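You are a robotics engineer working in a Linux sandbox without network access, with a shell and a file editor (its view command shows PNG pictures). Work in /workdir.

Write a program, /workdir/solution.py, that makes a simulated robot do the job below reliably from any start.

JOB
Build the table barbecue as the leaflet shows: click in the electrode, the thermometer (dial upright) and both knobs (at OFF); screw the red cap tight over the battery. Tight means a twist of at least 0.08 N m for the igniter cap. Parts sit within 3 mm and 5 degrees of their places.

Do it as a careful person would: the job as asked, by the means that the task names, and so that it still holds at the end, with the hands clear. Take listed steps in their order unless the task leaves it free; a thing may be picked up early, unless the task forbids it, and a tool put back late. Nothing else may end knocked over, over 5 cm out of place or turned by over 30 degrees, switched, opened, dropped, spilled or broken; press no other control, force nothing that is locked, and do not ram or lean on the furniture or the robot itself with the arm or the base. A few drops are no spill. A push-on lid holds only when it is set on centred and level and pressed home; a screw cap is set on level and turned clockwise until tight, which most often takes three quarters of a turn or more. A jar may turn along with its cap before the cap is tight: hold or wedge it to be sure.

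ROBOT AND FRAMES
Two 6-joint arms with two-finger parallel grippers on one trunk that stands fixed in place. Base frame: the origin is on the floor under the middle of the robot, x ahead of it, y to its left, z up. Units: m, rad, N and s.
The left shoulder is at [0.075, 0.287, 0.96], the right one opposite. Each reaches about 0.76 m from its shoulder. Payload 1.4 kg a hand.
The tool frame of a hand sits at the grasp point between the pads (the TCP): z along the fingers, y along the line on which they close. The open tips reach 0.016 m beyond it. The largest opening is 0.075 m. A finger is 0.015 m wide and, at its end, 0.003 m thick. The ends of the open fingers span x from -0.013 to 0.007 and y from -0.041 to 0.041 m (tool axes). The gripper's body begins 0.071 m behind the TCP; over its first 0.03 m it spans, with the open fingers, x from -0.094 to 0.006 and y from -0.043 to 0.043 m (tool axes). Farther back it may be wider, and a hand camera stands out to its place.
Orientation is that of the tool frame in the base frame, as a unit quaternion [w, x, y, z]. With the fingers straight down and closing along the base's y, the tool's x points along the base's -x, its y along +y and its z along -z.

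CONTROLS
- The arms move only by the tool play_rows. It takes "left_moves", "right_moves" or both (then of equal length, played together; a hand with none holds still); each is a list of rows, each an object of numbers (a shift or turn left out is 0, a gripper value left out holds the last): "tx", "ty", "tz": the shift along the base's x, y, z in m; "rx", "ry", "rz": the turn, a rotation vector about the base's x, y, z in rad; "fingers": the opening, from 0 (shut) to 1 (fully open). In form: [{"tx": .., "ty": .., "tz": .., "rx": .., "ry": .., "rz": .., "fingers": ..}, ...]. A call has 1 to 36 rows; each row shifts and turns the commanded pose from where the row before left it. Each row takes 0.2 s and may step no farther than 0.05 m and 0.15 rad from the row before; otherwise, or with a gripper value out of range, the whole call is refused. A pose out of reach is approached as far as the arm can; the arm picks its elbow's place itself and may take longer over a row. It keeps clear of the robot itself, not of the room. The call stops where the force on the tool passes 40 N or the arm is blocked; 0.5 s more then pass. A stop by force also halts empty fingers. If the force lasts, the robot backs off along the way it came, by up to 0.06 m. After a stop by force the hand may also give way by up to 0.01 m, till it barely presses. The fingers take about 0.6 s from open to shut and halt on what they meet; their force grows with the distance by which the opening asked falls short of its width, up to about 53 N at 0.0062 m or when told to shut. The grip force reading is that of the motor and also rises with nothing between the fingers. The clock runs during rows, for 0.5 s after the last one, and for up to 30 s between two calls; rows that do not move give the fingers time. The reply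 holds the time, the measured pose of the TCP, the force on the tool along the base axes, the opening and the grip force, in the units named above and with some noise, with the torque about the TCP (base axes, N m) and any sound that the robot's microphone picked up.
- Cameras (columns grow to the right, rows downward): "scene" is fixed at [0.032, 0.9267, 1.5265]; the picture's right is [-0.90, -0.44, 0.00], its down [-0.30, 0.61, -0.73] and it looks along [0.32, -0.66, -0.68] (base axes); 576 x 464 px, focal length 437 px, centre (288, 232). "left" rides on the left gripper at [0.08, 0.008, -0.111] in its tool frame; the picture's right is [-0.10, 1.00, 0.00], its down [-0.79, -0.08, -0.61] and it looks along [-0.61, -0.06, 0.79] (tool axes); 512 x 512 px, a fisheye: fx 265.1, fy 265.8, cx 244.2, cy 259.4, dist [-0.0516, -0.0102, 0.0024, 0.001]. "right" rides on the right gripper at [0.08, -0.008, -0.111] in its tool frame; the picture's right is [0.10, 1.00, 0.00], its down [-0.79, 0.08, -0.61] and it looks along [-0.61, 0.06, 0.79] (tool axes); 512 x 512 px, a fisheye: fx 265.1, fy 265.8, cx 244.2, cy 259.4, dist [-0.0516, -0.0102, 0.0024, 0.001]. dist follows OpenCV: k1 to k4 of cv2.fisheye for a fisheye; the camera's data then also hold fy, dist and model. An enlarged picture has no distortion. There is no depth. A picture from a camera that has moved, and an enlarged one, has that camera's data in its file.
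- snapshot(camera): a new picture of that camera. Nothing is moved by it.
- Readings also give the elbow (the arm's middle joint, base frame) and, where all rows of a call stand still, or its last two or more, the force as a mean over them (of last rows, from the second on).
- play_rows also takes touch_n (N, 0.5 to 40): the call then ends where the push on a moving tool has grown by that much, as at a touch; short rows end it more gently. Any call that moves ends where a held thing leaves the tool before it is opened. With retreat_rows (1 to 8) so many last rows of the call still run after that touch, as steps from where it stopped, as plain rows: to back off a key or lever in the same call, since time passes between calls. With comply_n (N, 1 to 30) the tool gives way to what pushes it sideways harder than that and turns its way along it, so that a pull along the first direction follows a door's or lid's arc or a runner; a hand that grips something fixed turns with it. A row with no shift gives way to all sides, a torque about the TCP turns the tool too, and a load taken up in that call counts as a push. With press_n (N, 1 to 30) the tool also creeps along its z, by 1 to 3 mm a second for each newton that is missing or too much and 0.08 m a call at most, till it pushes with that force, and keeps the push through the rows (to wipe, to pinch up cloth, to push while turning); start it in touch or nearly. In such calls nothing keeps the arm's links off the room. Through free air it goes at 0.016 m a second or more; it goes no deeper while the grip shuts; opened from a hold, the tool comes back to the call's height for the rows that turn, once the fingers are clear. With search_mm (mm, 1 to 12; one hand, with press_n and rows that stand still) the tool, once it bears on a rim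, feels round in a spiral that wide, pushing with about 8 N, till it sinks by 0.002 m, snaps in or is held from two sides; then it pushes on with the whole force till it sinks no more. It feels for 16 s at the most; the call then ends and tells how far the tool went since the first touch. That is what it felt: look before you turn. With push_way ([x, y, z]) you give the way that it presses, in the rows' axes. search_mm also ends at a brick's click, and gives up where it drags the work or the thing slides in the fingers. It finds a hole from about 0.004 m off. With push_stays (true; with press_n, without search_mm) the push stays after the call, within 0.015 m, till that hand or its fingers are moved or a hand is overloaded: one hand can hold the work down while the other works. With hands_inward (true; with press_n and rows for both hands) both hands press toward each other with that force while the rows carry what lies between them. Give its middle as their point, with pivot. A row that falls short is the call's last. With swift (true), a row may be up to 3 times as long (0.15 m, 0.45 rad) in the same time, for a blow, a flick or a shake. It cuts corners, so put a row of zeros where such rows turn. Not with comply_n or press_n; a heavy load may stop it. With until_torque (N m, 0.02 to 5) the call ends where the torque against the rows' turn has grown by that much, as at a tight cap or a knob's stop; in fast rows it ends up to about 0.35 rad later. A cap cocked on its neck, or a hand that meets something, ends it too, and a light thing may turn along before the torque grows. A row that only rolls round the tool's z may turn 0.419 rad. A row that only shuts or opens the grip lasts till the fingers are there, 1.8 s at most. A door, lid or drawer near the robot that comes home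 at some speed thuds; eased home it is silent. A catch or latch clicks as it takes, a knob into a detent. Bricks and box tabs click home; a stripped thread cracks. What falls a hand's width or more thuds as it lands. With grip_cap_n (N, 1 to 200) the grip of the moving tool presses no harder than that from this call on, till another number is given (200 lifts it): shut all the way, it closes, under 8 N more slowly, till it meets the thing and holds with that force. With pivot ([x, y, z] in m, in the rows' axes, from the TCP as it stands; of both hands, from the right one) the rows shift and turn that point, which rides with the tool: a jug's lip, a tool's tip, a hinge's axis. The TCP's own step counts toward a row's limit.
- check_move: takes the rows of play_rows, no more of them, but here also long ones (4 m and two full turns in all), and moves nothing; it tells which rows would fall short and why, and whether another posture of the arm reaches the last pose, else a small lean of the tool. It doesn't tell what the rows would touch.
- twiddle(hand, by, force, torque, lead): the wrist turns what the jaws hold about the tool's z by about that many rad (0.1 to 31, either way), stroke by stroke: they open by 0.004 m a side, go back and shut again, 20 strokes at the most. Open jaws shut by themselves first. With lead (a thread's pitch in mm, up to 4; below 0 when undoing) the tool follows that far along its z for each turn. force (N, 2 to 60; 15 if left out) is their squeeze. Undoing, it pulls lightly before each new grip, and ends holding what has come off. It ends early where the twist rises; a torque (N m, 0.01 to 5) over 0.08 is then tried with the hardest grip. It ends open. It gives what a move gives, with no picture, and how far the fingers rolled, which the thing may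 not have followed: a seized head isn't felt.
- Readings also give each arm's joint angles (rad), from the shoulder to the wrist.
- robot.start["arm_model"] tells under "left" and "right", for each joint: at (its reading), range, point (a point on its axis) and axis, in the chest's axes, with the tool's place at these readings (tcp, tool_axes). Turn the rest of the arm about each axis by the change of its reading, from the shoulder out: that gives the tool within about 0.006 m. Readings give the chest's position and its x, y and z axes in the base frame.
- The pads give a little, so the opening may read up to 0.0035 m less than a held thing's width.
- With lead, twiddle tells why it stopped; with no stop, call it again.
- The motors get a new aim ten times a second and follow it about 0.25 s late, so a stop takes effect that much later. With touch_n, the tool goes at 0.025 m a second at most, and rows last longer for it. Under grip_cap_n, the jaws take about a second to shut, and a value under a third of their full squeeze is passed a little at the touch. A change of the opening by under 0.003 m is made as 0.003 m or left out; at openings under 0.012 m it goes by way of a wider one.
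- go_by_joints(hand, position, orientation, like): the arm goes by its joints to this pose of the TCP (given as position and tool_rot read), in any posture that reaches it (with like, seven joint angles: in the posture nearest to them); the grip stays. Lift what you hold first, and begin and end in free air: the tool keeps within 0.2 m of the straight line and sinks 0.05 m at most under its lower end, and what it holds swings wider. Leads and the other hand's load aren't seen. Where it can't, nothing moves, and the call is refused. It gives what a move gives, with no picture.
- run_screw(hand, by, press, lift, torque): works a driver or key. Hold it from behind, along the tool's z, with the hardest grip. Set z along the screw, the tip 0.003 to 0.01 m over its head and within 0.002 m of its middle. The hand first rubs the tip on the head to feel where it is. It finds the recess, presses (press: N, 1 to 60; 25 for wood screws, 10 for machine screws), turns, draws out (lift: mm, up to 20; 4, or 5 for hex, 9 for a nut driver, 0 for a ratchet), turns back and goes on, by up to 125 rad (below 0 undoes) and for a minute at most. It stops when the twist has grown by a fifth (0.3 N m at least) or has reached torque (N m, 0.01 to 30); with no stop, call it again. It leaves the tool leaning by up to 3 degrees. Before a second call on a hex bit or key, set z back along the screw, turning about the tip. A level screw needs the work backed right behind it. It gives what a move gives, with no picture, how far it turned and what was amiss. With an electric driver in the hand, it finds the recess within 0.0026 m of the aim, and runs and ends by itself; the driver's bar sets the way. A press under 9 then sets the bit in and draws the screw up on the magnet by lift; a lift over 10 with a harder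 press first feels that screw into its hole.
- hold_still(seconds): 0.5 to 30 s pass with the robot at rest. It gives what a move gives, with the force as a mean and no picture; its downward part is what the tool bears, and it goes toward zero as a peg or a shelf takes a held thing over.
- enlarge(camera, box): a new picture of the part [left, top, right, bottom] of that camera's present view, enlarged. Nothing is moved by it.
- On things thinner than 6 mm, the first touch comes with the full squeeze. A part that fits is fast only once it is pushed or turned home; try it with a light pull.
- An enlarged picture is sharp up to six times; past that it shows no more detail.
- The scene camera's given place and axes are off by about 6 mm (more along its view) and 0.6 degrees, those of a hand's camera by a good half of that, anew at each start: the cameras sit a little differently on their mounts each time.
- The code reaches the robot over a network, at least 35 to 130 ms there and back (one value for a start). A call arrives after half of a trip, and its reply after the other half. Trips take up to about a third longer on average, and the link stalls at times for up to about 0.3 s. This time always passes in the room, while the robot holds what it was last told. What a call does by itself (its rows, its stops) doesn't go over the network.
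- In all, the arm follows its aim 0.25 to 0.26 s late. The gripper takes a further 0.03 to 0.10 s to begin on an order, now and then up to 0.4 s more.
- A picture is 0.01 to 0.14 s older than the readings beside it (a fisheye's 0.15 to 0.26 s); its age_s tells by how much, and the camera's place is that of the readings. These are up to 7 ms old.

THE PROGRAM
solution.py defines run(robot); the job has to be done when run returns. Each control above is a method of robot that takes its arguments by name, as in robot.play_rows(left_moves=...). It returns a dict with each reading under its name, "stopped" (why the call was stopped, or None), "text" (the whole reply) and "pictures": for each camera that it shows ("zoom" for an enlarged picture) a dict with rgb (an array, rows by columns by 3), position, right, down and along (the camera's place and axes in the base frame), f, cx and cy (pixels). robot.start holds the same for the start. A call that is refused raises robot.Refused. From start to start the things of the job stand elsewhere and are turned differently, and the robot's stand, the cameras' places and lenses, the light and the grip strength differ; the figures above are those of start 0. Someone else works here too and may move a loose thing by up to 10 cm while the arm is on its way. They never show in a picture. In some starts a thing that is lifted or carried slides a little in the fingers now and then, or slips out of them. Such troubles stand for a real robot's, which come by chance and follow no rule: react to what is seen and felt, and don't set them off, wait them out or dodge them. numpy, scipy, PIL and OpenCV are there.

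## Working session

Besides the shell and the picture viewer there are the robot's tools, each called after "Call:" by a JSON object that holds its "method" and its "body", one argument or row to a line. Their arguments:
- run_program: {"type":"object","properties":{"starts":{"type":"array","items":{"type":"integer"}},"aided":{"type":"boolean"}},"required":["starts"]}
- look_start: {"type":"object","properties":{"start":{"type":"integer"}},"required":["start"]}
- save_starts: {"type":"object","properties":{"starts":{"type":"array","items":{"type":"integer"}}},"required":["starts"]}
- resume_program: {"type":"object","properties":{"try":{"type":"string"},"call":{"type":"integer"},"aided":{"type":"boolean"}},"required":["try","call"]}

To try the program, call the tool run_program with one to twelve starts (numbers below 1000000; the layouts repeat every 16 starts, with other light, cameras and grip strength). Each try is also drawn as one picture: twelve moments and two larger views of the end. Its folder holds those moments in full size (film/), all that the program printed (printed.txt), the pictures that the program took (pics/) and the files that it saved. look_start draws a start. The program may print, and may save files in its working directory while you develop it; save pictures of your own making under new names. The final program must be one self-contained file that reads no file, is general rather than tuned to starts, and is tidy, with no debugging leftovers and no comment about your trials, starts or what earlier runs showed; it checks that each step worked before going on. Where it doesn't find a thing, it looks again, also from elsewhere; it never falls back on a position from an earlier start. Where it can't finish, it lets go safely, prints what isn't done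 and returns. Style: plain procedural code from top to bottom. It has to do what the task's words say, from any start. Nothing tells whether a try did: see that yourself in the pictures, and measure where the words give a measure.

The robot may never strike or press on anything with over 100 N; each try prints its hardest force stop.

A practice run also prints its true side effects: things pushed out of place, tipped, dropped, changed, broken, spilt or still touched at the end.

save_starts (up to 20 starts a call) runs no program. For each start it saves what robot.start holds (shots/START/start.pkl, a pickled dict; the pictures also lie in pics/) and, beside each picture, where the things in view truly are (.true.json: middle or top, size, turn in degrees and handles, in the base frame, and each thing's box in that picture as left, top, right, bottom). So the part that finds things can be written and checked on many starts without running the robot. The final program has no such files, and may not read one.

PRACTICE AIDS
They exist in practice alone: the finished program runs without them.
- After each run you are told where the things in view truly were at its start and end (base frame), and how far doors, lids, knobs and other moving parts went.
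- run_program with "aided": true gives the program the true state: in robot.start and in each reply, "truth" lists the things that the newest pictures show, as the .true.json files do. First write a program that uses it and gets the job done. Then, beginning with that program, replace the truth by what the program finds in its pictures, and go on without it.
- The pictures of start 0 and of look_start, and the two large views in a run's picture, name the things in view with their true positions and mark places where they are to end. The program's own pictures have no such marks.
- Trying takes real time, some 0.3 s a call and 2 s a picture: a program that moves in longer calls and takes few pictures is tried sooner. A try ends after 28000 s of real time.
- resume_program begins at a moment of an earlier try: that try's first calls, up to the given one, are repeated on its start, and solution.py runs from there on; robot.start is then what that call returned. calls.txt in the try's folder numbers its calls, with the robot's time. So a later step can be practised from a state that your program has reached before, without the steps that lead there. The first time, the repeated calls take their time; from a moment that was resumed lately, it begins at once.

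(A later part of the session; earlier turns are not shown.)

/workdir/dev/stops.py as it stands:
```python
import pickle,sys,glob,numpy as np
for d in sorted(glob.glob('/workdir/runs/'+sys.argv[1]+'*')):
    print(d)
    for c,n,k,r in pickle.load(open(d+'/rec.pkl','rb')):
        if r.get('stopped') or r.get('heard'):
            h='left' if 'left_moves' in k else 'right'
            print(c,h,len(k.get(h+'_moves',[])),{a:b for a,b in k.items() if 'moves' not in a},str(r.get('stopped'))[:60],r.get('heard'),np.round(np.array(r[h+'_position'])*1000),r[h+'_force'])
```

Call:
{"method": "run_program", "body": {
  "starts": [64,65,66,67],
  "aided": true
}}

```text
start 64: the program ran to its end; ended at 2397 s after 1480 calls; force stops 0; side effects: none; picture: runs/050_start64/film.png
truly, at the start (base frame, m): barbecue firebox middle [0.481, 0.205, 0.799], turned -94.0 degrees; foil grease cup middle [0.301, 0.087, 0.751], turned 5.0 degrees; burner tube middle [0.53, -0.197, 0.751], turned -92.0 degrees; burner tube middle [0.567, -0.254, 0.751], turned 107.0 degrees; flame tent middle [0.5, 0.009, 0.751], turned -85.0 degrees; flame tent middle [0.536, -0.068, 0.751], turned -87.0 degrees; flame tent middle [0.54, -0.139, 0.751], turned -90.0 degrees; half grate middle [0.364, 0.603, 0.747], turned -91.0 degrees; half grate middle [0.364, 0.452, 0.747], turned -90.0 degrees; igniter battery middle [0.724, -0.151, 0.765], turned -59.0 degrees; barbecue hood middle [0.611, 0.551, 0.793], turned -173.0 degrees; spark electrode middle [0.283, -0.043, 0.746], turned 0.0 degrees; burner knob middle [0.296, -0.149, 0.752], turned 119.0 degrees; burner knob middle [0.34, -0.254, 0.752], turned -6.0 degrees; igniter cap middle [0.275, -0.263, 0.752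], turned 27.0 degrees; hood thermometer middle [0.361, -0.165, 0.76], turned -97.0 degrees
truly, at the end (base frame, m): barbecue firebox middle [0.481, 0.205, 0.799], turned -94.0 degrees; flame tent middle [0.349, -0.024, 0.751], turned 13.0 degrees; barbecue hood middle [0.512, 0.203, 0.901], turned -94.0 degrees; burner knob middle [0.394, 0.291, 0.847], turned -93.0 degrees; burner knob middle [0.384, 0.131, 0.847], turned -95.0 degrees; igniter cap middle [0.389, 0.211, 0.847], turned 158.0 degrees; hood thermometer middle [0.474, 0.206, 0.912], turned -92.0 degrees; parts block middle [0.408, -0.202, 0.754], turned -98.0 degrees; wall cupboard light button middle [0.533, -0.35, 1.186], slid to -0.0 (shut 0.0, open 0.002)
truly, parts that move: wall cupboard light button slides from 0 (shut) to 2 (open) mm: -0 at the start, -0 to -0 on the way, -0 at the end
tent: it slipped out
tent: there is no way to hold it
tent: there is no way to hold it
tent: there is no way to hold it
tent: there is no way to hold it
tent: there is no way to hold it
tent: there is no way to hold it
battery: the fingers missed it
thermometer: it slipped out
The barbecue is built.

start 65: the program ran to its end; ended at 3037 s after 1694 calls; force stops 6, the hardest at 66 N; side effects: tg tent2 on the floor; picture: runs/050_start65/film.png
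truly, at the start (base frame, m): barbecue firebox middle [0.518, 0.252, 0.799], turned -90.0 degrees; foil grease cup middle [0.35, 0.306, 0.751], turned -2.0 degrees; burner tube middle [0.662, -0.166, 0.751], turned -89.0 degrees; burner tube middle [0.608, -0.218, 0.751], turned -92.0 degrees; flame tent middle [0.605, 0.061, 0.751], turned -90.0 degrees; flame tent middle [0.59, -0.013, 0.751], turned -90.0 degrees; flame tent middle [0.681, -0.086, 0.751], turned -98.0 degrees; half grate middle [0.389, 0.636, 0.747], turned 86.0 degrees; half grate middle [0.402, 0.477, 0.747], turned -93.0 degrees; igniter battery middle [0.361, 0.118, 0.765], turned 11.0 degrees; barbecue hood middle [0.67, 0.606, 0.793], turned -165.0 degrees; spark electrode middle [0.49, 0.082, 0.746], turned 27.0 degrees; burner knob middle [0.4, 0.067, 0.752], turned -44.0 degrees; burner knob middle [0.334, 0.051, 0.752], turned 163.0 degrees; igniter cap middle [0.38, -0.214, 0.752], turned 77.0 degrees; hood thermometer middle [0.439, 0.018, 0.758], turned -106.0 degrees
truly, at the end (base frame, m): barbecue firebox middle [0.518, 0.252, 0.799], turned -90.0 degrees; flame tent middle [0.255, -0.212, 0.011], turned -24.0 degrees; barbecue hood middle [0.549, 0.254, 0.901], turned -90.0 degrees; burner knob middle [0.426, 0.173, 0.847], turned -90.0 degrees; burner knob middle [0.427, 0.333, 0.847], turned -90.0 degrees; igniter cap middle [0.426, 0.253, 0.847], turned -12.0 degrees; hood thermometer middle [0.511, 0.254, 0.912], turned -89.0 degrees; parts block middle [0.4, -0.098, 0.754], turned -110.0 degrees
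truly, parts that move: wall cupboard light button slides from 0 (shut) to 2 (open) mm: -0 at the start, -0 to -0 on the way, -0 at the end; back door lever turns from 0 (shut) to 40 (open) degrees: -0 at the start, -0 to -0 on the way, -0 at the end
electrode: it is not where it was
electrode: the arm met something on its way
electrode: the arm met something on its way
electrode: the arm met something on its way
electrode: the arm met something on its way
electrode: the arm met something on its way
tent: it does not sit right
tent: out of reach
tent: it is not where it was
tent: it is not where it was
tent: it is not where it was
tent: it slipped out
tent: it is not where it was
hood: the hand does not get down to it
hood: something is in the hand's way
thermometer: it slipped out
The barbecue is built.

start 66: the program ran to its end; ended at 2722 s after 1767 calls; force stops 0; side effects: none; picture: runs/050_start66/film.png
truly, at the start (base frame, m): barbecue firebox middle [0.506, 0.25, 0.799], turned -89.0 degrees; foil grease cup middle [0.368, 0.037, 0.751], turned -109.0 degrees; burner tube middle [0.564, -0.103, 0.751], turned -78.0 degrees; burner tube middle [0.664, -0.204, 0.751], turned 100.0 degrees; flame tent middle [0.588, 0.062, 0.751], turned -97.0 degrees; flame tent middle [0.562, -0.021, 0.751], turned -90.0 degrees; flame tent middle [0.749, -0.113, 0.751], turned -100.0 degrees; half grate middle [0.401, 0.635, 0.747], turned -86.0 degrees; half grate middle [0.405, 0.482, 0.747], turned -90.0 degrees; igniter battery middle [0.309, -0.209, 0.765], turned -51.0 degrees; barbecue hood middle [0.595, 0.563, 0.793], turned -90.0 degrees; spark electrode middle [0.472, 0.079, 0.746], turned 39.0 degrees; burner knob middle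 [0.36, -0.089, 0.752], turned 151.0 degrees; burner knob middle [0.367, -0.208, 0.752], turned -19.0 degrees; igniter cap middle [0.326, -0.154, 0.752], turned -179.0 degrees; hood thermometer middle [0.433, -0.032, 0.758], turned -31.0 degrees
truly, at the end (base frame, m): barbecue firebox middle [0.52, 0.267, 0.799], turned -91.0 degrees; barbecue hood middle [0.552, 0.267, 0.901], turned -91.0 degrees; burner knob middle [0.431, 0.349, 0.847], turned -92.0 degrees; burner knob middle [0.427, 0.189, 0.847], turned -88.0 degrees; igniter cap middle [0.429, 0.269, 0.847], turned 42.0 degrees; hood thermometer middle [0.514, 0.267, 0.912], turned -90.0 degrees; parts block middle [0.453, -0.148, 0.754], turned -91.0 degrees
cup: it slipped out
tent: it slipped out
tent: it is not where it was
tent: it is not where it was
tent: out of reach
tent: it slipped out
The barbecue is built.

start 67: the program ran to its end; ended at 2782 s after 1771 calls; force stops 1, the hardest at 47 N; side effects: none; picture: runs/050_start67/film.png
truly, at the start (base frame, m): barbecue firebox middle [0.529, 0.202, 0.799], turned -89.0 degrees; foil grease cup middle [0.343, 0.078, 0.751], turned 11.0 degrees; burner tube middle [0.441, -0.034, 0.751], turned -2.0 degrees; burner tube middle [0.67, -0.231, 0.751], turned 73.0 degrees; flame tent middle [0.606, 0.017, 0.751], turned -88.0 degrees; flame tent middle [0.607, -0.058, 0.751], turned -85.0 degrees; flame tent middle [0.616, -0.144, 0.751], turned -82.0 degrees; half grate middle [0.431, 0.599, 0.747], turned -174.0 degrees; half grate middle [0.387, 0.426, 0.747], turned -90.0 degrees; igniter battery middle [0.375, -0.003, 0.765], turned -64.0 degrees; barbecue hood middle [0.665, 0.551, 0.793], turned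 -178.0 degrees; spark electrode middle [0.498, 0.028, 0.746], turned -156.0 degrees; burner knob middle [0.363, -0.128, 0.752], turned -72.0 degrees; burner knob middle [0.376, -0.227, 0.752], turned 101.0 degrees; igniter cap middle [0.546, -0.21, 0.752], turned 86.0 degrees; hood thermometer middle [0.428, -0.147, 0.763], turned 93.0 degrees
truly, at the end (base frame, m): barbecue firebox middle [0.522, 0.225, 0.799], turned -94.0 degrees; barbecue hood middle [0.554, 0.224, 0.901], turned -94.0 degrees; burner knob middle [0.436, 0.311, 0.847], turned -94.0 degrees; burner knob middle [0.426, 0.151, 0.847], turned -96.0 degrees; igniter cap middle [0.431, 0.231, 0.847], turned -2.0 degrees; hood thermometer middle [0.516, 0.226, 0.912], turned -93.0 degrees; parts block middle [0.465, -0.18, 0.754], turned -80.0 degrees
truly, parts that move: wall cupboard light button slides from 0 (shut) to 2 (open) mm: -0 at the start, -0 to -0 on the way, -0 at the end
electrode: it slipped out
electrode: it lies the other way round
cup: it slipped out
cup: the hand does not get down to it
tent: it slipped out
tent: it slipped out
hood: something is in the hand's way
The barbecue is built.
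```

```bash
cd /workdir; python dev/audit.py 050; python dev/stops.py 050 | head -60
```

```text
050_start64 box moved 0; ele 1.6 cup 0.8 bur 1.4 bur 2.3 ten 1.3 tent:NONE tent:NONE gra 1.9 gra 1.1 kno 2.4 kno 1.3 bat 0.5 cap 0.8 hoo 0.6 the 1.1
050_start65 box moved 0; electrode:NONE cup 0.6 bur 2.1 bur 1.1 ten 1.1 tent:NONE tent:NONE gra 0.7 gra 1.9 kno 1.2 kno 1.9 bat 1.1 cap 1.1 hoo 2.1 the 1.0
050_start66 box moved 21; ele 1.4 cup 0.9 bur 1.6 bur 1.1 ten 0.7 ten 2.2 ten 1.2 gra 2.1 gra 1.6 kno 0.7 kno 1.3 bat 0.7 cap 0.6 hoo 1.6 the 1.2
050_start67 box moved 22; ele 1.2 cup 22.1 !![  0.8   0.5 -22.1] t180 y9 @1765 bur 1.9 bur 1.2 ten 1.8 ten 0.8 ten 1.2 gra 1.3 gra 0.5 kno 1.4 kno 0.7 bat 0.8 cap 0.5 hoo 1.9 the 1.2
/workdir/runs/050_start64
140 left 15 {'press_n': 20, 'push_way': [0, 0, -1]} None snap [513. 261. 800.] [-3.1, -3.1, 19.5]
506 left 4 {} None thud [374.  -0. 888.] [-2.6, 2.7, -0.1]
761 left 15 {'press_n': 20, 'push_way': [0, 0, -1]} None snap [392. 291. 857.] [2.2, -1.5, 19.1]
831 right 15 {'press_n': 20, 'push_way': [0, 0, -1]} None snap [391. 113. 856.] [-7.0, -0.9, 20.1]
1469 left 15 {'press_n': 20, 'push_way': [0, 0, -1]} None snap [470. 207. 928.] [-0.9, 1.1, 21.7]
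/workdir/runs/050_start65
65 left 6 {} stopped in row 3 (left hand): the force on the tool passed i None [490. 106. 864.] [-3.8, 1.6, 2.4]
71 left 6 {} stopped in row 4 (left hand): the force on the tool passed i None [498. 102. 863.] [-2.4, 0.9, 7.2]
78 left 6 {} stopped in row 3 (left hand): the force on the tool passed i None [486. 105. 863.] [-3.0, 1.8, 2.4]
84 left 6 {} stopped in row 4 (left hand): the force on the tool passed i None [500. 104. 860.] [-2.9, 1.4, 2.8]
92 left 6 {} stopped in row 3 (left hand): the force on the tool passed i None [486. 107. 863.] [0.8, -1.9, 6.6]
529 right 2 {'grip_cap_n': 200} None thud, thud [ 310. -151.  757.] [-0.2, -0.4, -0.3]
712 left 3 {} None thud [619.  74. 912.] [4.6, -2.1, -0.7]
961 left 15 {'press_n': 20, 'push_way': [0, 0, -1]} None snap [426. 335. 857.] [1.9, -2.2, 21.5]
1009 left 15 {'press_n': 20, 'push_way': [0, 0, -1]} None snap [426. 170. 859.] [-1.2, -3.6, 20.4]
1358 left 4 {} stopped in row 3 (left hand): the force on the tool passed i None [468. 518. 874.] [-0.5, 2.3, 9.9]
1683 left 15 {'press_n': 28.0, 'push_way': [0, 0, -1]} None snap [511. 252. 923.] [-9.7, -8.0, 26.5]
/workdir/runs/050_start66
179 left 15 {'press_n': 20, 'push_way': [0, 0, -1]} None snap [536. 303. 803.] [-3.7, -4.2, 20.1]
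201 left 7 {} None thud [366.  38. 903.] [-0.1, 0.0, -0.3]
872 left 3 {} stopped in row 3 (left hand): the held thing left the tool;  None [422.  48. 777.] [-0.4, 0.2, 1.6]
1211 left 15 {'press_n': 20, 'push_way': [0, 0, -1]} None snap [413. 330. 857.] [3.2, -0.9, 20.7]
1301 right 3 {} stopped in row 3 (right hand): the arm was blocked; the comm None [417. 171. 869.] [-0.7, 0.1, -0.1]
1318 right 15 {'press_n': 20, 'push_way': [0, 0, -1]} None snap [431. 185. 855.] [-8.6, -10.3, 19.2]
1757 left 15 {'press_n': 20, 'push_way': [0, 0, -1]} None snap [514. 268. 931.] [-4.8, -0.6, 17.2]
/workdir/runs/050_start67
206 left 15 {'press_n': 20, 'push_way': [0, 0, -1]} None snap [554. 260. 798.] [-4.0, 4.6, 21.3]
644 left 6 {} stopped in row 6 (left hand): the held thing left the tool;  thud [319. 114. 899.] [0.6, -0.5, -0.2]
879 left 4 {} stopped in row 4 (left hand): the held thing left the tool;  None [602.  21. 770.] [-1.3, 0.4, -0.5]
1191 left 15 {'press_n': 20, 'push_way': [0, 0, -1]} None snap [435. 319. 852.] [-0.8, 0.0, 21.3]
1237 right 15 {'press_n': 20, 'push_way': [0, 0, -1]} None snap [432. 133. 846.] [-5.2, -8.3, 19.1]
1610 left 4 {} stopped in row 2 (left hand): the force on the tool passed i None [458. 479. 879.] [-0.4, 0.1, 6.2]
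1760 left 15 {'press_n': 20, 'push_way': [0, 0, -1]} None snap [514. 228. 928.] [-4.6, 0.3, 18.8]
```

```bash
cd /workdir && cat src/a_base.py src/g_motion.py
```

```text
"""Builds the table barbecue with two soft arms, guided by the hand cameras."""
import collections
import functools
import itertools

import cv2
import numpy as np
from scipy.spatial import ConvexHull, cKDTree
from scipy.spatial.transform import Rotation

cv2.setNumThreads(1)
MM = 0.001
DEG = np.pi / 180
UP = np.array([0.0, 0.0, 1.0])

# ---------------------------------------------------------------- poses


def rot_x(a):
    c, s = np.cos(a), np.sin(a)
    return np.array([[1, 0, 0], [0, c, -s], [0, s, c]])


def rot_y(a):
    c, s = np.cos(a), np.sin(a)
    return np.array([[c, 0, s], [0, 1, 0], [-s, 0, c]])


def rot_z(a):
    c, s = np.cos(a), np.sin(a)
    return np.array([[c, -s, 0], [s, c, 0], [0, 0, 1]])


def rot(vector):
    return cv2.Rodrigues(np.asarray(vector, float))[0]


def rotvec(R):
    return Rotation.from_matrix(R).as_rotvec()


def pose(R=np.eye(3), p=(0, 0, 0)):
    T = np.eye(4)
    T[:3, :3] = R
    T[:3, 3] = p
    return T


def shift(x, y, z):
    return pose(p=(x, y, z))


def spin(a):
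    return pose(rot_z(a))


def raised(T, height):
    return shift(0, 0, height) @ T


def inverse(T):
    return np.linalg.inv(T)


def carry(T, points):
    """Points moved by a pose, or by each of a stack of poses."""
    moved = np.atleast_2d(points) @ np.swapaxes(T[..., :3, :3], -1, -2) + T[..., None, :3, 3]
    return moved if np.ndim(points) > 1 else moved[..., 0, :]


def nudge(T, step):
    """T shifted by step[:3] and turned by step[3:] about its origin, both in the outer axes."""
    return pose(rot(step[3:]) @ T[:3, :3], T[:3, 3] + step[:3])


def step_to(A, B):
    """The step for which nudge(A, step) is B."""
    return np.r_[B[:3, 3] - A[:3, 3], rotvec(B[:3, :3] @ A[:3, :3].T)]


def skew(v):
    return np.array([[0, -v[2], v[1]], [v[2], 0, -v[0]], [-v[1], v[0], 0]])


def norm(v):
    return np.linalg.norm(v, axis=-1)


def unit(v):
    return v / (norm(v)[..., None] + 1e-12)


def wrap(a):
    return (a + np.pi) % (2 * np.pi) - np.pi


def yaw_of(T):
    return np.arctan2(T[1, 0] - T[0, 1], T[0, 0] + T[1, 1])


def tilt_of(T):
    return np.arccos(np.clip(T[..., 2, 2], -1, 1))


def pointing(yaw, pitch=0.0):
    """The tool's axes with the fingers down and the camera at the back of this heading, tipped ahead by pitch."""
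    return rot_z(yaw) @ rot_y(-pitch) @ np.diag([-1.0, 1.0, -1.0])


# ---------------------------------------------------------------- moving an arm

RIG = {"heard": "", "surveyed": False, "daring": 0.0}
SLAB = shell([block(0, 0, 2000, 2000, -500, 0, "table")], 9000)
TRUNK = shell([block(30, 0, 135, 440, 760, 858, "hand"), block(-55, 0, 45, 45, 840, 1600, "hand")]
              + [lathe([(66, 840), (66, 1000)], "hand", 60, y, sides=12) for y in (-300, 300)], 9000)
CUPBOARD = shell([block(-107, -841, 160, 350, 453, 1200, "green"), block(-192, -841, 35, 330, 437, 453, "white"),
                  block(-287, -841, 20, 60, 480, 650, "steel")], 9000)
UNKNOWN_ROOM = shell([block(830, -600, 500, 450, 1150, 2000, "table"), block(1000, 0, 550, 2000, 0, 2000, "table")], 9000)
TABLETOP = np.array([(x, y, 0) for x in (-0.497, 0.06) for y in (-0.5, 0.48)])
UNSEEN = 0.11
PARKED = {"left": pose(pointing(0.8), (0.22, 0.48, 0.97)), "right": pose(pointing(-0.8), (0.23, -0.49, 0.89))}


class Trouble(Exception):
    """A step did not go as planned."""


def call(control, **arguments):
    try:
        reply = getattr(RIG["robot"], control)(**arguments)
    except RIG["robot"].Refused as refusal:
        raise Trouble(f"the robot refused a move: {refusal}")
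    note_readings(reply)
    RIG["heard"] += " " + (reply.get("heard") or "")
    return reply


def row_of(step):
    return dict(zip(("tx", "ty", "tz", "rx", "ry", "rz"), np.asarray(step, float).tolist()))


def play(hand, rows, **options):
    """Plays rows, in as many calls as it takes, and tells why they were stopped, if they were."""
    for first in range(0, len(rows), 36):
        stopped, load = call("play_rows", **{hand + "_moves": rows[first:first + 36]}, **options)["stopped"], load_of(hand)
        if stopped:
            ARMS[hand]["heading"] = np.zeros(6)
        if load and ("left the tool" in (stopped or "") or ARMS[hand]["gap"] < NODES[load]["width"] - 6 * MM):
            lose(load, True)
            raise Trouble("it slipped out")
        if stopped:
            return stopped
    return None


def set_fingers(hand, gap, squeeze=200, wait=1):
    play(hand, [{"fingers": float(np.clip(gap / WIDEST, 0, 1))}] + [{}] * wait, grip_cap_n=squeeze)


def drive(hand, path, pace=1.0, wait=1, gap=None, **options):
    """Goes through these true joint angles; each joint is led by as much as its friction holds it back."""
    arm, commands = ARMS[hand], []
    heading, before = arm["heading"], arm["heading"]
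    for k, q in enumerate(path):
        if k:
            ahead = path[min(k + 3, len(path) - 1)] - path[k - 1]
            heading = np.where(abs(ahead) > 0.3 * FRICTION, np.sign(ahead), heading)
        commands.append(forward(hand, q - joint_errors(hand, q)[0] + (heading - before) * arm["friction"]))
    arm["heading"] = heading
    rows, last = [], commands[0]
    for T, following in zip(commands[1:], commands[2:] + [None]):
        if following is None or row_share(step_to(last, following)) > pace:
            step = step_to(last, T)
            count = 1 + int(row_share(step) / pace)
            rows += [row_of(step / count)] * count
            last = T
    if gap is not None:
        rows[0] = dict(rows[0], fingers=min(gap / WIDEST, 1.0))
    return play(hand, rows + [{}] * wait, **options)


def row_share(step):
    return max(norm(step[:3]) / 0.045, norm(step[3:]) / 0.14)


def straight(hand, aim):
    """The joint angles along a straight line of the tool."""
    start = where(hand)
    step = step_to(start, aim)
    path = joints_for(hand, np.array([nudge(start, step * t) for t in np.linspace(0, 1, 2 + int(4 * row_share(step)))]))
    if np.isnan(path).any():
        raise Trouble("out of reach")
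    return path


def glide(hand, aim, pace=0.5, **options):
    return drive(hand, straight(hand, aim), pace, **options)


def offset_to(hand, aim, points):
    """The shift that takes the middle of these points of the tool to where the aim puts it."""
    return (carry(aim, points) - carry(where(hand), points)).mean(0)


def shove(hand, points, move, wrist=(0, 0, 0)):
    """A short move of these points of the tool by the three big joints, while the wrist's joints turn as given.

    What a joint falls short by when it turns back teaches its friction."""
    arm, q = ARMS[hand], true_joints(hand)
    J = joint_motion(hand, q, carry(where(hand), points).mean(0))[:3]
    step = np.r_[np.linalg.solve(J[:, :3], move - J[:, 3:] @ wrist), wrist]
    heading, before, force = arm["heading"], arm["encoders"] + arm["lag"], arm["force"]
    drive(hand, [q, q + step], 0.4, 2)
    if norm(arm["force"] - force) < 6:
        short = (step - arm["encoders"] - arm["lag"] + before) * arm["heading"] * (arm["heading"] * heading < 0)
        arm["friction"] = np.clip(arm["friction"] + 0.2 * short, 0.2 * FRICTION, 3 * FRICTION)


def wrist_turns(hand, aim, lean, twist):
    """What the wrist's joints have to turn by, leaving out what is within this lean, or this twist about the vertical."""
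    q = true_joints(hand)
    step = straight(hand, aim)[-1] - q
    left = np.r_[0, 0, 0, np.where(abs(step[3:5]) < lean * np.array([1, 0.6]), step[3:5], 0), 0]
    about_vertical = joint_motion(hand, q, aim[:3, 3])[5]
    if abs(about_vertical[5]) > 0.4:
        step[5] += about_vertical @ left / about_vertical[5]
    return (step - left)[3:] * (1, 1, abs(step[5]) > twist)


def home_in(hand, aim, points, tolerance, lean=2 * DEG, twist=1.5 * DEG, tries=6):
    """Small corrections until the tool is at the aim; tells whether it was there already. Height counts less."""
    for turn in range(tries):
        move, wrist = offset_to(hand, aim, points), wrist_turns(hand, aim, lean, twist)
        if norm(move * (1, 1, 0.35)) < tolerance and not wrist.any():
            return turn == 0
        shove(hand, points, move * np.interp(norm(move), (MM, 4 * MM), (0.7, 0.95)), 0.9 * wrist)
    return False


def lower(hand, aim, points, stride=0.0025, up=UP):
    """Goes down in short strides that also take out the drift, till it is at the aim or comes to rest on something.

    The wrist, which sticks most, is kept still over the first of them."""
    arm, stalls, behind, spent = ARMS[hand], 0, 0.0, np.zeros(3)
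    free, start = arm["force"] @ up + 3, -offset_to(hand, aim, points) @ up
    while stalls < 2 and arm["force"] @ up < free + 4:
        move = offset_to(hand, aim, points)
        height = -move @ up
        if height < 0.7 * MM:
            return
        down = min(stride, height + 0.5 * MM)
        aside = (np.clip(spent + 0.6 * (move + height * up), -3 * MM, 3 * MM) - spent) * (stalls == 0)
        spent += aside
        level = shift(*(height - down) * up) @ aim
        wrist = wrist_turns(hand, level, 3 * DEG, 2 * DEG)
        bend = (straight(hand, level)[-1] - true_joints(hand))[3]
        if not wrist[0] and bend * arm["heading"][3] > 0 and height < start - 7 * MM:
            wrist[0] = np.clip(bend, -4.5 * down, 4.5 * down)
        shove(hand, points, aside - down * up, wrist)
        sunk = height + offset_to(hand, aim, points) @ up
        stalls = stalls + 1 if sunk < 0.4 * down else 0
        behind = max(behind + down - sunk, 0) * (sunk < 0.8 * down)
        if not behind:
            free = arm["force"] @ up
    if behind > 2 * MM:
        shove(hand, points, (behind - 2 * MM) * up)


def room_bodies():
    """The wall that the leaflet's stand is backed against, and the cupboard that hangs on it."""
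    if not things("stand"):
        return [(UNKNOWN_ROOM, np.eye(4))]
    return [(SLAB, where("stand") @ pose(rot_y(-np.pi / 2), (0.055, 0, 0))), (CUPBOARD, where("stand"))]


def within_table(points):
    """How far these points lie inside the edge of the table."""
    local = carry(inverse(where("stand")), points)[..., :2]
    return np.minimum(local - TABLETOP[0, :2], TABLETOP[-1, :2] - local).min(-1)


def obstacles(*apart):
    """All that stands in the room, but for these things and what the hands carry."""
    bodies = [(kind_of(name)["shell"], where(name)) for name in things() if name not in apart and not holder_of(name)]
    return bodies + room_bodies() + [(TRUNK, np.eye(4))] + [(SLAB, raised(where("table"), UNSEEN))] * (not RIG["surveyed"])


def hand_body(hand):
    return hand_at(ARMS[hand]["gap"])["shell"], where(hand)


def arm_dots(hand, postures):
    """Dots on the hand, on what it carries and round the wrist and the forearm, for each posture."""
    dots = hand_at(ARMS[hand]["gap"])["shell"]["dots"][::2]
    load = load_of(hand)
    if load:
        held = kind_of(load)["shell"]["dots"]
        dots = np.vstack([dots, carry(NODES[load]["T"], held[::1 + len(held) // 300])])
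    ball = unit(np.array(list(itertools.product((-1, 0, 1), repeat=3)), float))[::2]
    result = []
    for q in postures:
        points, axes, T = arm_chain(hand, q)
        motor = points[4] - np.outer((0.03, 0.055), axes[4]) * SIDE[hand]
        result.append(np.vstack([carry(T, dots), forearm_points(hand, q), (motor[:, None] + 0.033 * ball).reshape(-1, 3)]))
    return np.array(result)


def route(hand, goal, margin):
    """Joint angles along a free way to this posture: direct, or else from two random trees that grow together."""
    start = true_joints(hand)
    bodies = obstacles() + [(SLAB, where("table")), hand_body(other(hand))]
    reach = np.array([0.5, 0.5, 0.4, 0.25, 0.2, 0.15])
    ends = [(q, clearance(arm_dots(hand, [q]), bodies)[0]) for q in (start, goal)]

    def between(a, b):
        return np.linspace(a, b, 2 + int(norm((b - a) * reach) / 0.01))

    def free(postures, growth):
        needed = np.min([min(room * 0.75, room - MM) + growth * norm((postures - q) * reach) for q, room in ends], 0)
        return (clearance(arm_dots(hand, postures), bodies, margin + MM) >= np.minimum(needed, margin)).all()

    def open_way(a, b, growth=0.15):
        """Near its ends a way may be as tight as they are."""
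        postures = between(a, b)[1:]
        return all(free(postures[k::4], growth) for k in (2, 0, 1, 3) if k < len(postures))

    def over(q, height):
        """A posture with the tool at least this high, drawn in towards the shoulder if it has to be."""
        T = forward(hand, q)
        inward = unit((arm_base(hand) - T[:3, 3]) * (1, 1, 0))
        ups = joints_for(hand, np.array([shift(*inward * d) @ raised(T, max(height - T[2, 3], 0)) for d in np.arange(8) / 100]))
        return ups[np.argmax(np.minimum(arm_room(hand, ups), 0.06))]

    way = [start, goal] if open_way(start, goal) else None
    for height in table_height() + np.arange(0.06, 0.3, 0.02):
        a, b = over(start, height), over(goal, height)
        if not way and arm_room(hand, np.array([a, b])).min() > 0 and open_way(a, b):
            way = [start, a, b, goal] if open_way(start, a, 0.02) and open_way(b, goal, 0.02) else None
    pick = np.random.default_rng(0)
    trees = [[[start]], [[goal]]]
    for turn in range(500):
        if way:
            break
        own, far = trees[turn % 2], trees[1 - turn % 2]
        towards = start + pick.random() * (goal - start) + pick.standard_normal(6) * 0.5 - (0, 0.3, 0, 0, 0, 0)
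        branch = min(own, key=lambda chain: norm((chain[-1] - towards) * reach))
        step = towards - branch[-1]
        q = branch[-1] + step * min(1, pick.choice((0.02, 0.06, 0.15)) / norm(step * reach))
        if arm_room(hand, q) > 0.04 and open_way(branch[-1], q):
            own.append(branch + [q])
            facing = min(far, key=lambda chain: norm((chain[-1] - q) * reach))
            if open_way(q, facing[-1]):
                way = (own[-1] + facing[::-1])[::-1 if turn % 2 else 1]
    if not way:
        if margin < 0.01:
            raise Trouble("no free way")
        return route(hand, goal, margin * 0.6)
    legs, k = [], 0
    while k < len(way) - 1:
        last = next(j for j in range(len(way) - 1, k, -1) if j == k + 1 or open_way(way[k], way[j]))
        legs.append(between(way[k], way[last]))
        k = last
    return legs


def arm_room(hand, q):
    return joint_room(q - ARMS[hand]["errors"][ZEROS])


def travel(hand, aim, alone=True, gap=None):
    """Takes the tool to a pose in free air; the other arm first gets out of the way. A heavy load makes the arm sag."""
    if alone and norm(where(other(hand))[:3, 3] - PARKED[other(hand)][:3, 3]) > 0.04:
        travel(other(hand), PARKED[other(hand)], False)
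    goal, load = joints_for(hand, aim), load_of(hand)
    if arm_room(hand, goal) < 0:
        raise Trouble("out of reach")
    legs = route(hand, goal, 0.035 if load and (load == "hood" or NODES[load]["astray"]) else 0.02)
    for leg in legs:
        if drive(hand, np.vstack([true_joints(hand), leg[1:]]), 0.6 if load else 0.9, 3 if leg is legs[-1] else 1, gap):
            raise Trouble("the arm met something on its way")
    if row_share(step_to(where(hand), aim)) > (0.9 if load == "hood" else 0.6):
        raise Trouble("the arm fell short")
```

```bash
cd /workdir && cat src/j_plan.py
```

```text
# ---------------------------------------------------------------- choosing hands and grips

NEVER = 1e3
REGRIP = 2.0
CHANCE = np.random.default_rng(0)


def seating(places, gate, home, twist, press=0, drop=0, rolls=(), narrows=()):
    """Where a part goes in its host's frame (mm); the height over that at which it is lined up and the height under
    which it has found its way in; how exactly it has to be turned; the force that clicks it home; how far it falls when
    it is let go, and by how much it may be rolled then; the heights of narrow places on its way down."""
    return dict(seats=[shift(*np.array(place) * MM) for place in places], gate=gate * MM, home=home * MM,
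                twist=twist * DEG, press=press, drop=drop * MM, rolls=np.array(rolls) * DEG, narrows=np.array(narrows) * MM)


SEATS = {
    "electrode": seating([(-52, 0, 39.3)], 13.5, 5.5, 3, press=20),
    "cup": seating([(0, 1.1, 29.5)], 12, 4, 0.7),
    "burner": seating([(80, 0, 41), (-80, 0, 41)], 14, 4, 0.5, rolls=(-10, -7, 7, 10), narrows=[36]),
    "tent": seating([(0, 0, 72), (80, 0, 72), (-80, 0, 72)], 29, 4, 0.5, rolls=(-10, -7, 7, 10)),
    "grate": seating([(-63, 0, 97.5), (63, 0, 97.5)], 24, 4, 0.4),
    "knob": seating([(-80, -122, 95.5), (80, -122, 95.5)], 17.5, 7, 0.8, press=20),
    "battery": seating([(0, -122, 60)], 38.5, 22, 3, drop=5),
    "cap": seating([(0, -122, 95)], 21, 8, 3),
    "hood": seating([(0, 0, 108)], 15, 4, 0.5),
    "thermometer": seating([(0, -38, 45)], 28, 20, 1, press=20),
}


def rule_of(name):
    return SEATS[NODES[name]["kind"]]


def host_of(name):
    return "hood" if name == "thermometer" else "firebox"


def alike(facts, T):
    """The poses in which a thing has the same shape as in T; a round thing on its side keeps its y axis level."""
    if facts["turns"] == ROUND and abs(T[2, 2]) < 0.9:
        level = np.arctan2(T[2, 1], T[2, 0])
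        return np.array([T @ spin(level), T @ spin(level + np.pi)])
    return np.array([T @ spin(2 * np.pi * k / facts["turns"]) for k in range(facts["turns"])])


def standing(name):
    """A thing's pose, raised if it is believed to reach into the table."""
    return raised(where(name), max(table_height() - carry(where(name), kind_of(name)["shell"]["dots"])[:, 2].min(), 0))


def lift_at(T):
    """How far a thing at this pose is raised straight up before it travels."""
    x, y, z = carry(inverse(where("firebox")), T[:3, 3])
    if abs(x) > 0.13 or abs(y) > 0.085:
        return 0.03
    return max(0.13 + 0.03 * (tilt_of(T) > 0.2) - z, 0.035 * (z > 0.12), 0.02)


def reach_costs(tools, lift):
    """For each hand, what it costs to hold its tool at each of these poses and lifted from it."""
    costs = []
    for hand in HANDS:
        low, high = joints_for(hand, tools), joints_for(hand, raised(tools, lift))
        room = np.minimum(arm_room(hand, low), arm_room(hand, high))
        cost = np.where(room > 0.05 - 0.03 * RIG["daring"], (np.maximum(0.25 - room, 0) / 0.14) ** 2, NEVER)
        fine = cost < NEVER
        if fine.any():
            dots = forearm_points(hand, high[fine])
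            cost[fine] += crowding(clearance(dots, room_bodies(), 0.05) - 0.012, 0.03)
            cost[fine] += 3 * (clearance(dots[:, :3] + 0.1 * UP, room_bodies()) < 0.005)
        costs.append(cost)
    return np.array(costs)


def crowding(room, plenty):
    return np.where(room > (0.6 - 2 * RIG["daring"]) * MM, 3 * (np.maximum(plenty - room, 0) / plenty) ** 2, NEVER)


def hand_crowding(tools, gap, bodies, spare=MM):
    """What it costs to have the hand at these poses, or a little over them, among these bodies; all but the fingertips
    keep this much room to spare."""
    dots = hand_at(gap)["shell"]["dots"]
    steps = np.array([tools, raised(tools, 0.012)])
    tips = dots[:, 2] > -0.03
    return (crowding(clearance(carry(steps, dots[tips]), bodies, 4 * MM).min(0), 4 * MM)
            + crowding(clearance(carry(steps, dots[~tips]), bodies, 9 * MM + spare).min(0) - spare, 9 * MM))


def hold_costs(ways, widths, poses, bodies=None):
    """What it costs each hand to hold a thing in each way at each pose; without bodies, only the table is minded."""
    tools, floor = poses[None] @ ways[:, None], min(table_height(), poses[0, 2, 3])
    costs = np.zeros((2,) + tools.shape[:2])
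    spare = MM + 2.5 * MM * (1 - RIG["daring"]) * (poses[0, 2, 3] < table_height() + 0.025)
    for width in np.unique(widths):
        same = widths == width
        hull = hand_at(width + 7 * MM)["hull"]
        heights = tools[same][..., 2, :3] @ hull.T + tools[same][..., 2, 3:] - floor
        costs[:, same] = np.where(heights.min(-1) > (0.5 - 3 * RIG["daring"]) * MM,
                                  crowding(heights[..., hull[:, 2] < -0.03].min(-1) - MM, 9 * MM), NEVER)
        worth = same[:, None] & (costs[0] < NEVER)
        costs[:, worth] += reach_costs(tools[worth], lift_at(poses[0]))
        worth &= costs.min(0) < NEVER
        if bodies is not None and worth.any():
            costs[:, worth] += hand_crowding(tools[worth], width + 7 * MM, bodies, spare)
    return costs


def resting(name):
    """The attitudes in which a thing is set down on the table, at every heading, each with its price."""
    facts = kind_of(name)
    return [(spin(yaw) @ rest, 0.0) for rest in facts["rests"] if rest[2, 2] > -0.9
            for yaw in np.arange(0, 360 / facts["turns"] if rest[2, 2] > 0.9 else 360, 15) * DEG]


def releases(name, way, width):
    """The attitudes in which a thing that is held in this way can be let go just over the table, the best first; the
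    price counts how far it has to tip and to fall before it rests."""
    facts = kind_of(name)
    leans = np.radians(list(itertools.product(range(-90, 91, 10), range(-60, 61, 10))))
    tools = np.array([pose(rot_x(roll) @ pointing(0, pitch)) for pitch, roll in leans])
    poses = tools @ inverse(way)
    dots = carry(poses, facts["shell"]["dots"])
    lowest = dots[..., 2].min(1)
    floor = np.minimum(lowest, carry(tools, hand_at(width + 0.02)["hull"])[..., 2].min(1) - 4 * MM)
    tip = np.min([abs(tilt_of(poses) - tilt_of(rest)) for rest in facts["rests"] if rest[2, 2] > -0.9], 0)
    prices = 4 * tip ** 2 + 150 * (lowest - floor) + 0.5 * norm(leans) ** 2
    return [(shift(*-dots[k].mean(0)[:2], -floor[k]) @ poses[k], prices[k]) for k in prices.argsort()]


def spare_spots(name, attitudes, most=6, apart=0.045):
    """Free poses where a thing can be set down in these attitudes, as (host, pose in it, price)."""
    grid = np.array([(x, y, 0) for x in np.arange(0.24, 0.56, 0.025) for y in np.arange(-0.22, 0.6, 0.025)])
    grid = grid[within_table(grid) > 0.01]
    favourite = (0.4, 0.5, 0) if name == "hood" else (0.36, 0, 0)
    bodies, spots, dots = obstacles(name), [], kind_of(name)["shell"]["dots"][::3]
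    for attitude, extra in attitudes:
        poses = np.array([shift(*point) @ attitude for point in grid])
        points = carry(where("table") @ poses, dots)
        plenty = 0.07 if extra else 0.04
        room = np.minimum(clearance(points, bodies, plenty), within_table(points).min(1) + 0.025 * (not extra))
        price = extra + 2 * (1 - room / plenty) ** 2 + (norm(grid - favourite) / 0.25) ** 2 + NEVER * (room < 0.01)
        for _ in range(most):
            best = price.argmin()
            if price[best] < NEVER:
                spots.append(("table", poses[best], price[best]))
            price = np.where(norm(grid - grid[best]) < apart, NEVER, price)
    if name == "electrode":
        spots += [("firebox", shift(x * MM, -0.13, 0.095), 0.0) for x in (-108, -45, 45, 108)]
    return spots


def seat_stop(name, seat, ways, widths, bodies):
    """The poses in which a part can be let go at its seat, and what it costs to hold it there in each way."""
    facts, rule, host = kind_of(name), rule_of(name), host_of(name)
    poses = alike(facts, raised(seat, rule["drop"]))
    costs = hold_costs(ways, widths, where(host) @ poses, bodies)
    for roll in rule["rolls"] if costs.min() > 2 * REGRIP else ():
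        rolled = alike(facts, raised(seat @ pose(rot_y(roll)), facts["shell"]["high"][0] * abs(roll)))
        poses = np.vstack([poses, rolled])
        costs = np.dstack([costs, hold_costs(ways, widths, where(host) @ rolled, bodies) + (roll / 0.1) ** 2])
    if name == "cap":
        costs[:, tilt_of(ways) < np.pi - 4 * DEG] = NEVER
    if name == "thermometer":
        slant = np.arccos(unit(carry(ways, ARMS["left"]["mount"][:3, 3]) - 0.036 * UP)[:, 2])
        costs += np.minimum((np.maximum(slant - 66 * DEG, 0) / (4 * DEG)) ** 2, 20)[:, None]
    return dict(host=host, poses=poses, costs=costs, price=0.0, exact=True)


def present_way(name):
    """The way in which a thing is held, drawn back a little: it may drop that far when it is let go."""
    return inverse(NODES[name]["T"])[None] @ shift(0, 0, -3 * MM)


def plan_move(name, seat):
    """Chooses the hand, the way to hold the thing and where to take it: to its seat, or to a spot for a new grip."""
    facts, held, bodies = kind_of(name), holder_of(name), obstacles(name)
    ways, points, widths, own = facts["tools"], facts["points"], facts["widths"], facts["costs"] + facts["shunned"]
    if held:
        node = NODES[name]
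        ways, points = np.vstack([ways, present_way(name)]), np.vstack([points, node["point"]])
        widths, own = np.r_[widths, node["width"]], np.c_[own, [NEVER, NEVER]]
        starts, first = standing(name)[None], np.full((2, len(ways), 1), NEVER)
        first[HANDS.index(held), -1] = 0
    else:
        starts = alike(facts, standing(name))
        first = hold_costs(ways, widths, starts, bodies) + own[..., None]
    stops = [seat_stop(name, seat, ways, widths, bodies)]

    def best_way():
        """The cheapest chain of grips: its cost, its first hand and way, and its stops."""
        at = np.array([stop["costs"].min(2).ravel() for stop in stops])
        onward = np.r_[0, np.full(len(stops) - 1, NEVER)]
        for _ in range(2 * (len(stops) > 1)):
            leaving = at + own.ravel() + (at + onward[:, None]).min(0)
            onward[1:] = leaving.min(1)[1:] + [stop["price"] + REGRIP for stop in stops[1:]]
        total = at + onward[:, None] + first.min(2).ravel()
        stop, grip = np.unravel_index(total.argmin(), total.shape)
        chain = [stop]
        while chain[-1] and len(chain) < 3:
            chain.append((at + onward[:, None])[:, leaving[chain[-1]].argmin()].argmin())
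        return total.min(), divmod(grip, len(ways)), [stops[k] for k in chain]

    cost, (side, way), chain = best_way()
    if cost > REGRIP + 1 and first.min() < NEVER and stops[0]["costs"].min() < NEVER:
        for host, T, price in spare_spots(name, resting(name)):
            poses = alike(facts, T)
            stops.append(dict(host=host, poses=poses, costs=hold_costs(ways, widths, where(host) @ poses), price=price,
                              exact=False))
        for _ in range(80):
            cost, (side, way), chain = best_way()
            if cost >= NEVER or all(stop["exact"] for stop in chain):
                break
            for stop in chain:
                if not stop["exact"]:
                    stop.update(exact=True, costs=hold_costs(ways, widths, where(stop["host"]) @ stop["poses"], bodies))
    turns, seated = inverse(standing(name)) @ starts, chain[0] is stops[0]
    ends = chain[0]["poses"][None] @ inverse(turns)[:, None]
    pairs = first[side, way][:, None] + chain[0]["costs"][side, way]
    if seated and name == "thermometer":
        pairs += 2 * np.arccos(np.clip(ends[..., 0, 0], -1, 1)) ** 0.5
    start, end = np.unravel_index(pairs.argmin(), pairs.shape)
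    return dict(hand=HANDS[side], tool=turns[start] @ ways[way], point=carry(turns[start], points[way]), width=widths[way],
                way=way, cost=cost, cramped=first.min(), host=chain[0]["host"], pose=ends[start, end], seated=seated)


def plan_rest(name):
    """The host and the pose in it of the handiest free spot for a held thing; the one that it came from may do.

    Where the grip does not allow it to be set down squarely, it is to be let go askew."""
    node, side = NODES[name], HANDS.index(holder_of(name))
    way, width = present_way(name), np.array([node["width"]])
    turns = [spin(a) for a in np.linspace(0, 2 * np.pi, kind_of(name)["turns"], False)]
    for squarely in (True, False):
        if squarely:
            spots = [(host, T @ turn, price) for host, T, price in spare_spots(name, resting(name), 40, 0.02) for turn in turns]
            spots += node["origin"]
        else:
            spots = spare_spots(name, [(spin(yaw) @ T, price + 1) for T, price in releases(name, way[0], node["width"])[:20]
                                       for yaw in np.arange(0, 360, 30) * DEG], 8)
        poses = np.array([where(host) @ T for host, T, _ in spots] + [np.eye(4)])
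        prices = np.array([price for _, _, price in spots] + [NEVER])
        some = np.argsort(hold_costs(way, width, poses)[side, 0] + prices)[:400]
        costs = hold_costs(way, width, poses[some], obstacles(name))[side, 0] + prices[some]
        if costs.min() < NEVER:
            return spots[some[costs.argmin()]][:2]
    raise Trouble("there is no place to set it down")


def plan_fetch(name):
    """A pinch on a thing that lies askew, from which it can be let go as nearly upright as may be."""
    R, ways = where(name)[:3, :3], []
    across = [UP] if abs(R[2, 2]) < 0.97 else [rot_z(a)[0] for a in np.arange(0, 180, 30) * DEG]
    for points, axis, width, overlap in PINCHES.get(NODES[name]["kind"], ()):
        for jaws in unit(np.cross(R[:, 2], across)) if axis is None else [R[:, axis]]:
            if abs(jaws[2]) > 0.8:
                continue
            up = unit(UP - jaws[2] * jaws)
            frame = pose(R.T @ np.c_[np.cross(jaws, up), jaws, up])
            ways += [(shift(*np.array(point) * MM) @ frame @ tool, np.array(point) * MM, gap, cost) for point, extra in points
                     for tool, _, gap, cost in grips([((0, 0, 0), extra)], ALONG, range(-40, 61, 10), overlap, width)]
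    if not ways:
        return dict(cost=NEVER)
    tools, points, widths, own = map(np.array, zip(*ways))
    costs = hold_costs(tools, widths, standing(name)[None], obstacles(name))[..., 0] + own + 0.7 * CHANCE.random(len(own))
    for way in np.flatnonzero(costs.min(0) < NEVER):
        costs[:, way] += releases(name, tools[way], widths[way])[0][1]
    side, way = np.unravel_index(costs.argmin(), costs.shape)
    return dict(hand=HANDS[side], tool=tools[way], point=points[way], width=widths[way], cost=costs.min())


def slides(name, bodies):
    """Shifts over the table for a thing, each after the cost of taking it from there, the best first."""
    facts, T, found = kind_of(name), where(name), []
    dots = carry(T, facts["shell"]["dots"])
    tight = min(clearance(dots, bodies) - MM, 4 * MM)
    for heading in yaw_of(T) + np.radians(range(0, 360, 45 if is_round(NODES[name]["kind"]) else 90)):
        for far in (0.015, 0.025, 0.04, 0.06, 0.085, 0.11):
            move = far * rot_z(heading)[:, 0]
            if clearance(dots + move, bodies) < tight or within_table(dots + move).min() < 0:
                break
            costs = hold_costs(facts["tools"], facts["widths"], alike(facts, shift(*move) @ T), bodies) + facts["costs"][:, None]
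            found.append((20 * far + min(costs.min(), 30 - 200 * clearance(dots + move, bodies, 0.05)), move))
    return sorted(found, key=lambda slide: slide[0])


def finger_spots(name, way):
    """Where the shut fingertips can be set to slide a thing this way: behind it, or pressed on it."""
    middle = middle_of(name) * (1, 1, 0) + table_height() * UP
    reach = ((carry(where(name), kind_of(name)["shell"]["dots"]) - middle) @ way).max()
    spots = [(middle - (reach + back) * way + 4 * MM * UP, False) for back in (7 * MM, 12 * MM, 18 * MM)]
    if NODES[name]["kind"] == "tent" and reach < 0.04:
        spots.append((middle - 4 * MM * way + 20 * MM * UP, True))
    return spots + [(middle + (reach - 0.017) * way + 3 * MM * UP, True)] * (name == "cup")


def plan_push(name):
    """How the shut fingers can slide a thing to where it is easier to take; they come and go along their own length."""
    bodies, best, hand = obstacles(name), dict(cost=NEVER), hand_at(0.0)
    turns = np.array([pose(rot_z(yaw) @ rot_x(roll) @ pointing(0, pitch)) for yaw, roll, pitch in np.radians(list(
        itertools.product(range(0, 360, 30), (0, -22, 22, -45, 45), (-25, 0, 25, 45))))])
    lowest = hand["hull"][(turns[:, 2, :3] @ hand["hull"].T).argmin(1)]
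    turns = np.array([T @ shift(*-tip) for T, tip in zip(turns, lowest) if tip[2] > 0])
    for after, move in slides(name, bodies)[:12]:
        for spot, pressed in finger_spots(name, unit(move)) if after < best["cost"] else ():
            starts = shift(*spot) @ turns
            slack = clearance(carry(starts, hand["shell"]["dots"]), [(kind_of(name)["shell"], where(name))], 0.02)
            ends = np.array([shift(*move + max(gap, 0) * unit(move)) @ T for T, gap in zip(starts, slack)])
            stations = np.array([starts @ shift(0, 0, -0.04), starts, (starts + ends) / 2, ends, ends @ shift(0, 0, -0.04)])
            costs = reach_costs(stations[[0, 1, 3, 4]], 0).max(1) + 2 * (np.pi - tilt_of(starts)) ** 2
            costs += 20 * RIG["daring"] * CHANCE.random(costs.shape)
            worth = (costs.min(0) < NEVER) & (pressed | (slack > 3 * MM))
            if worth.any():
                costs[:, worth] += crowding(clearance(carry(stations[:, worth], hand["shell"]["dots"]), bodies).min(0) - MM, 9 * MM)
                side, k = np.unravel_index(np.where(worth, costs, NEVER).argmin(), costs.shape)
                if costs[side, k] < NEVER and after + 0.2 * costs[side, k] + pressed < best["cost"]:
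                    best = dict(cost=after + 0.2 * costs[side, k] + pressed, hand=HANDS[side], pressed=pressed, move=move,
                                tools=inverse(where(name)) @ stations[[1, 3], k])
    return best
```

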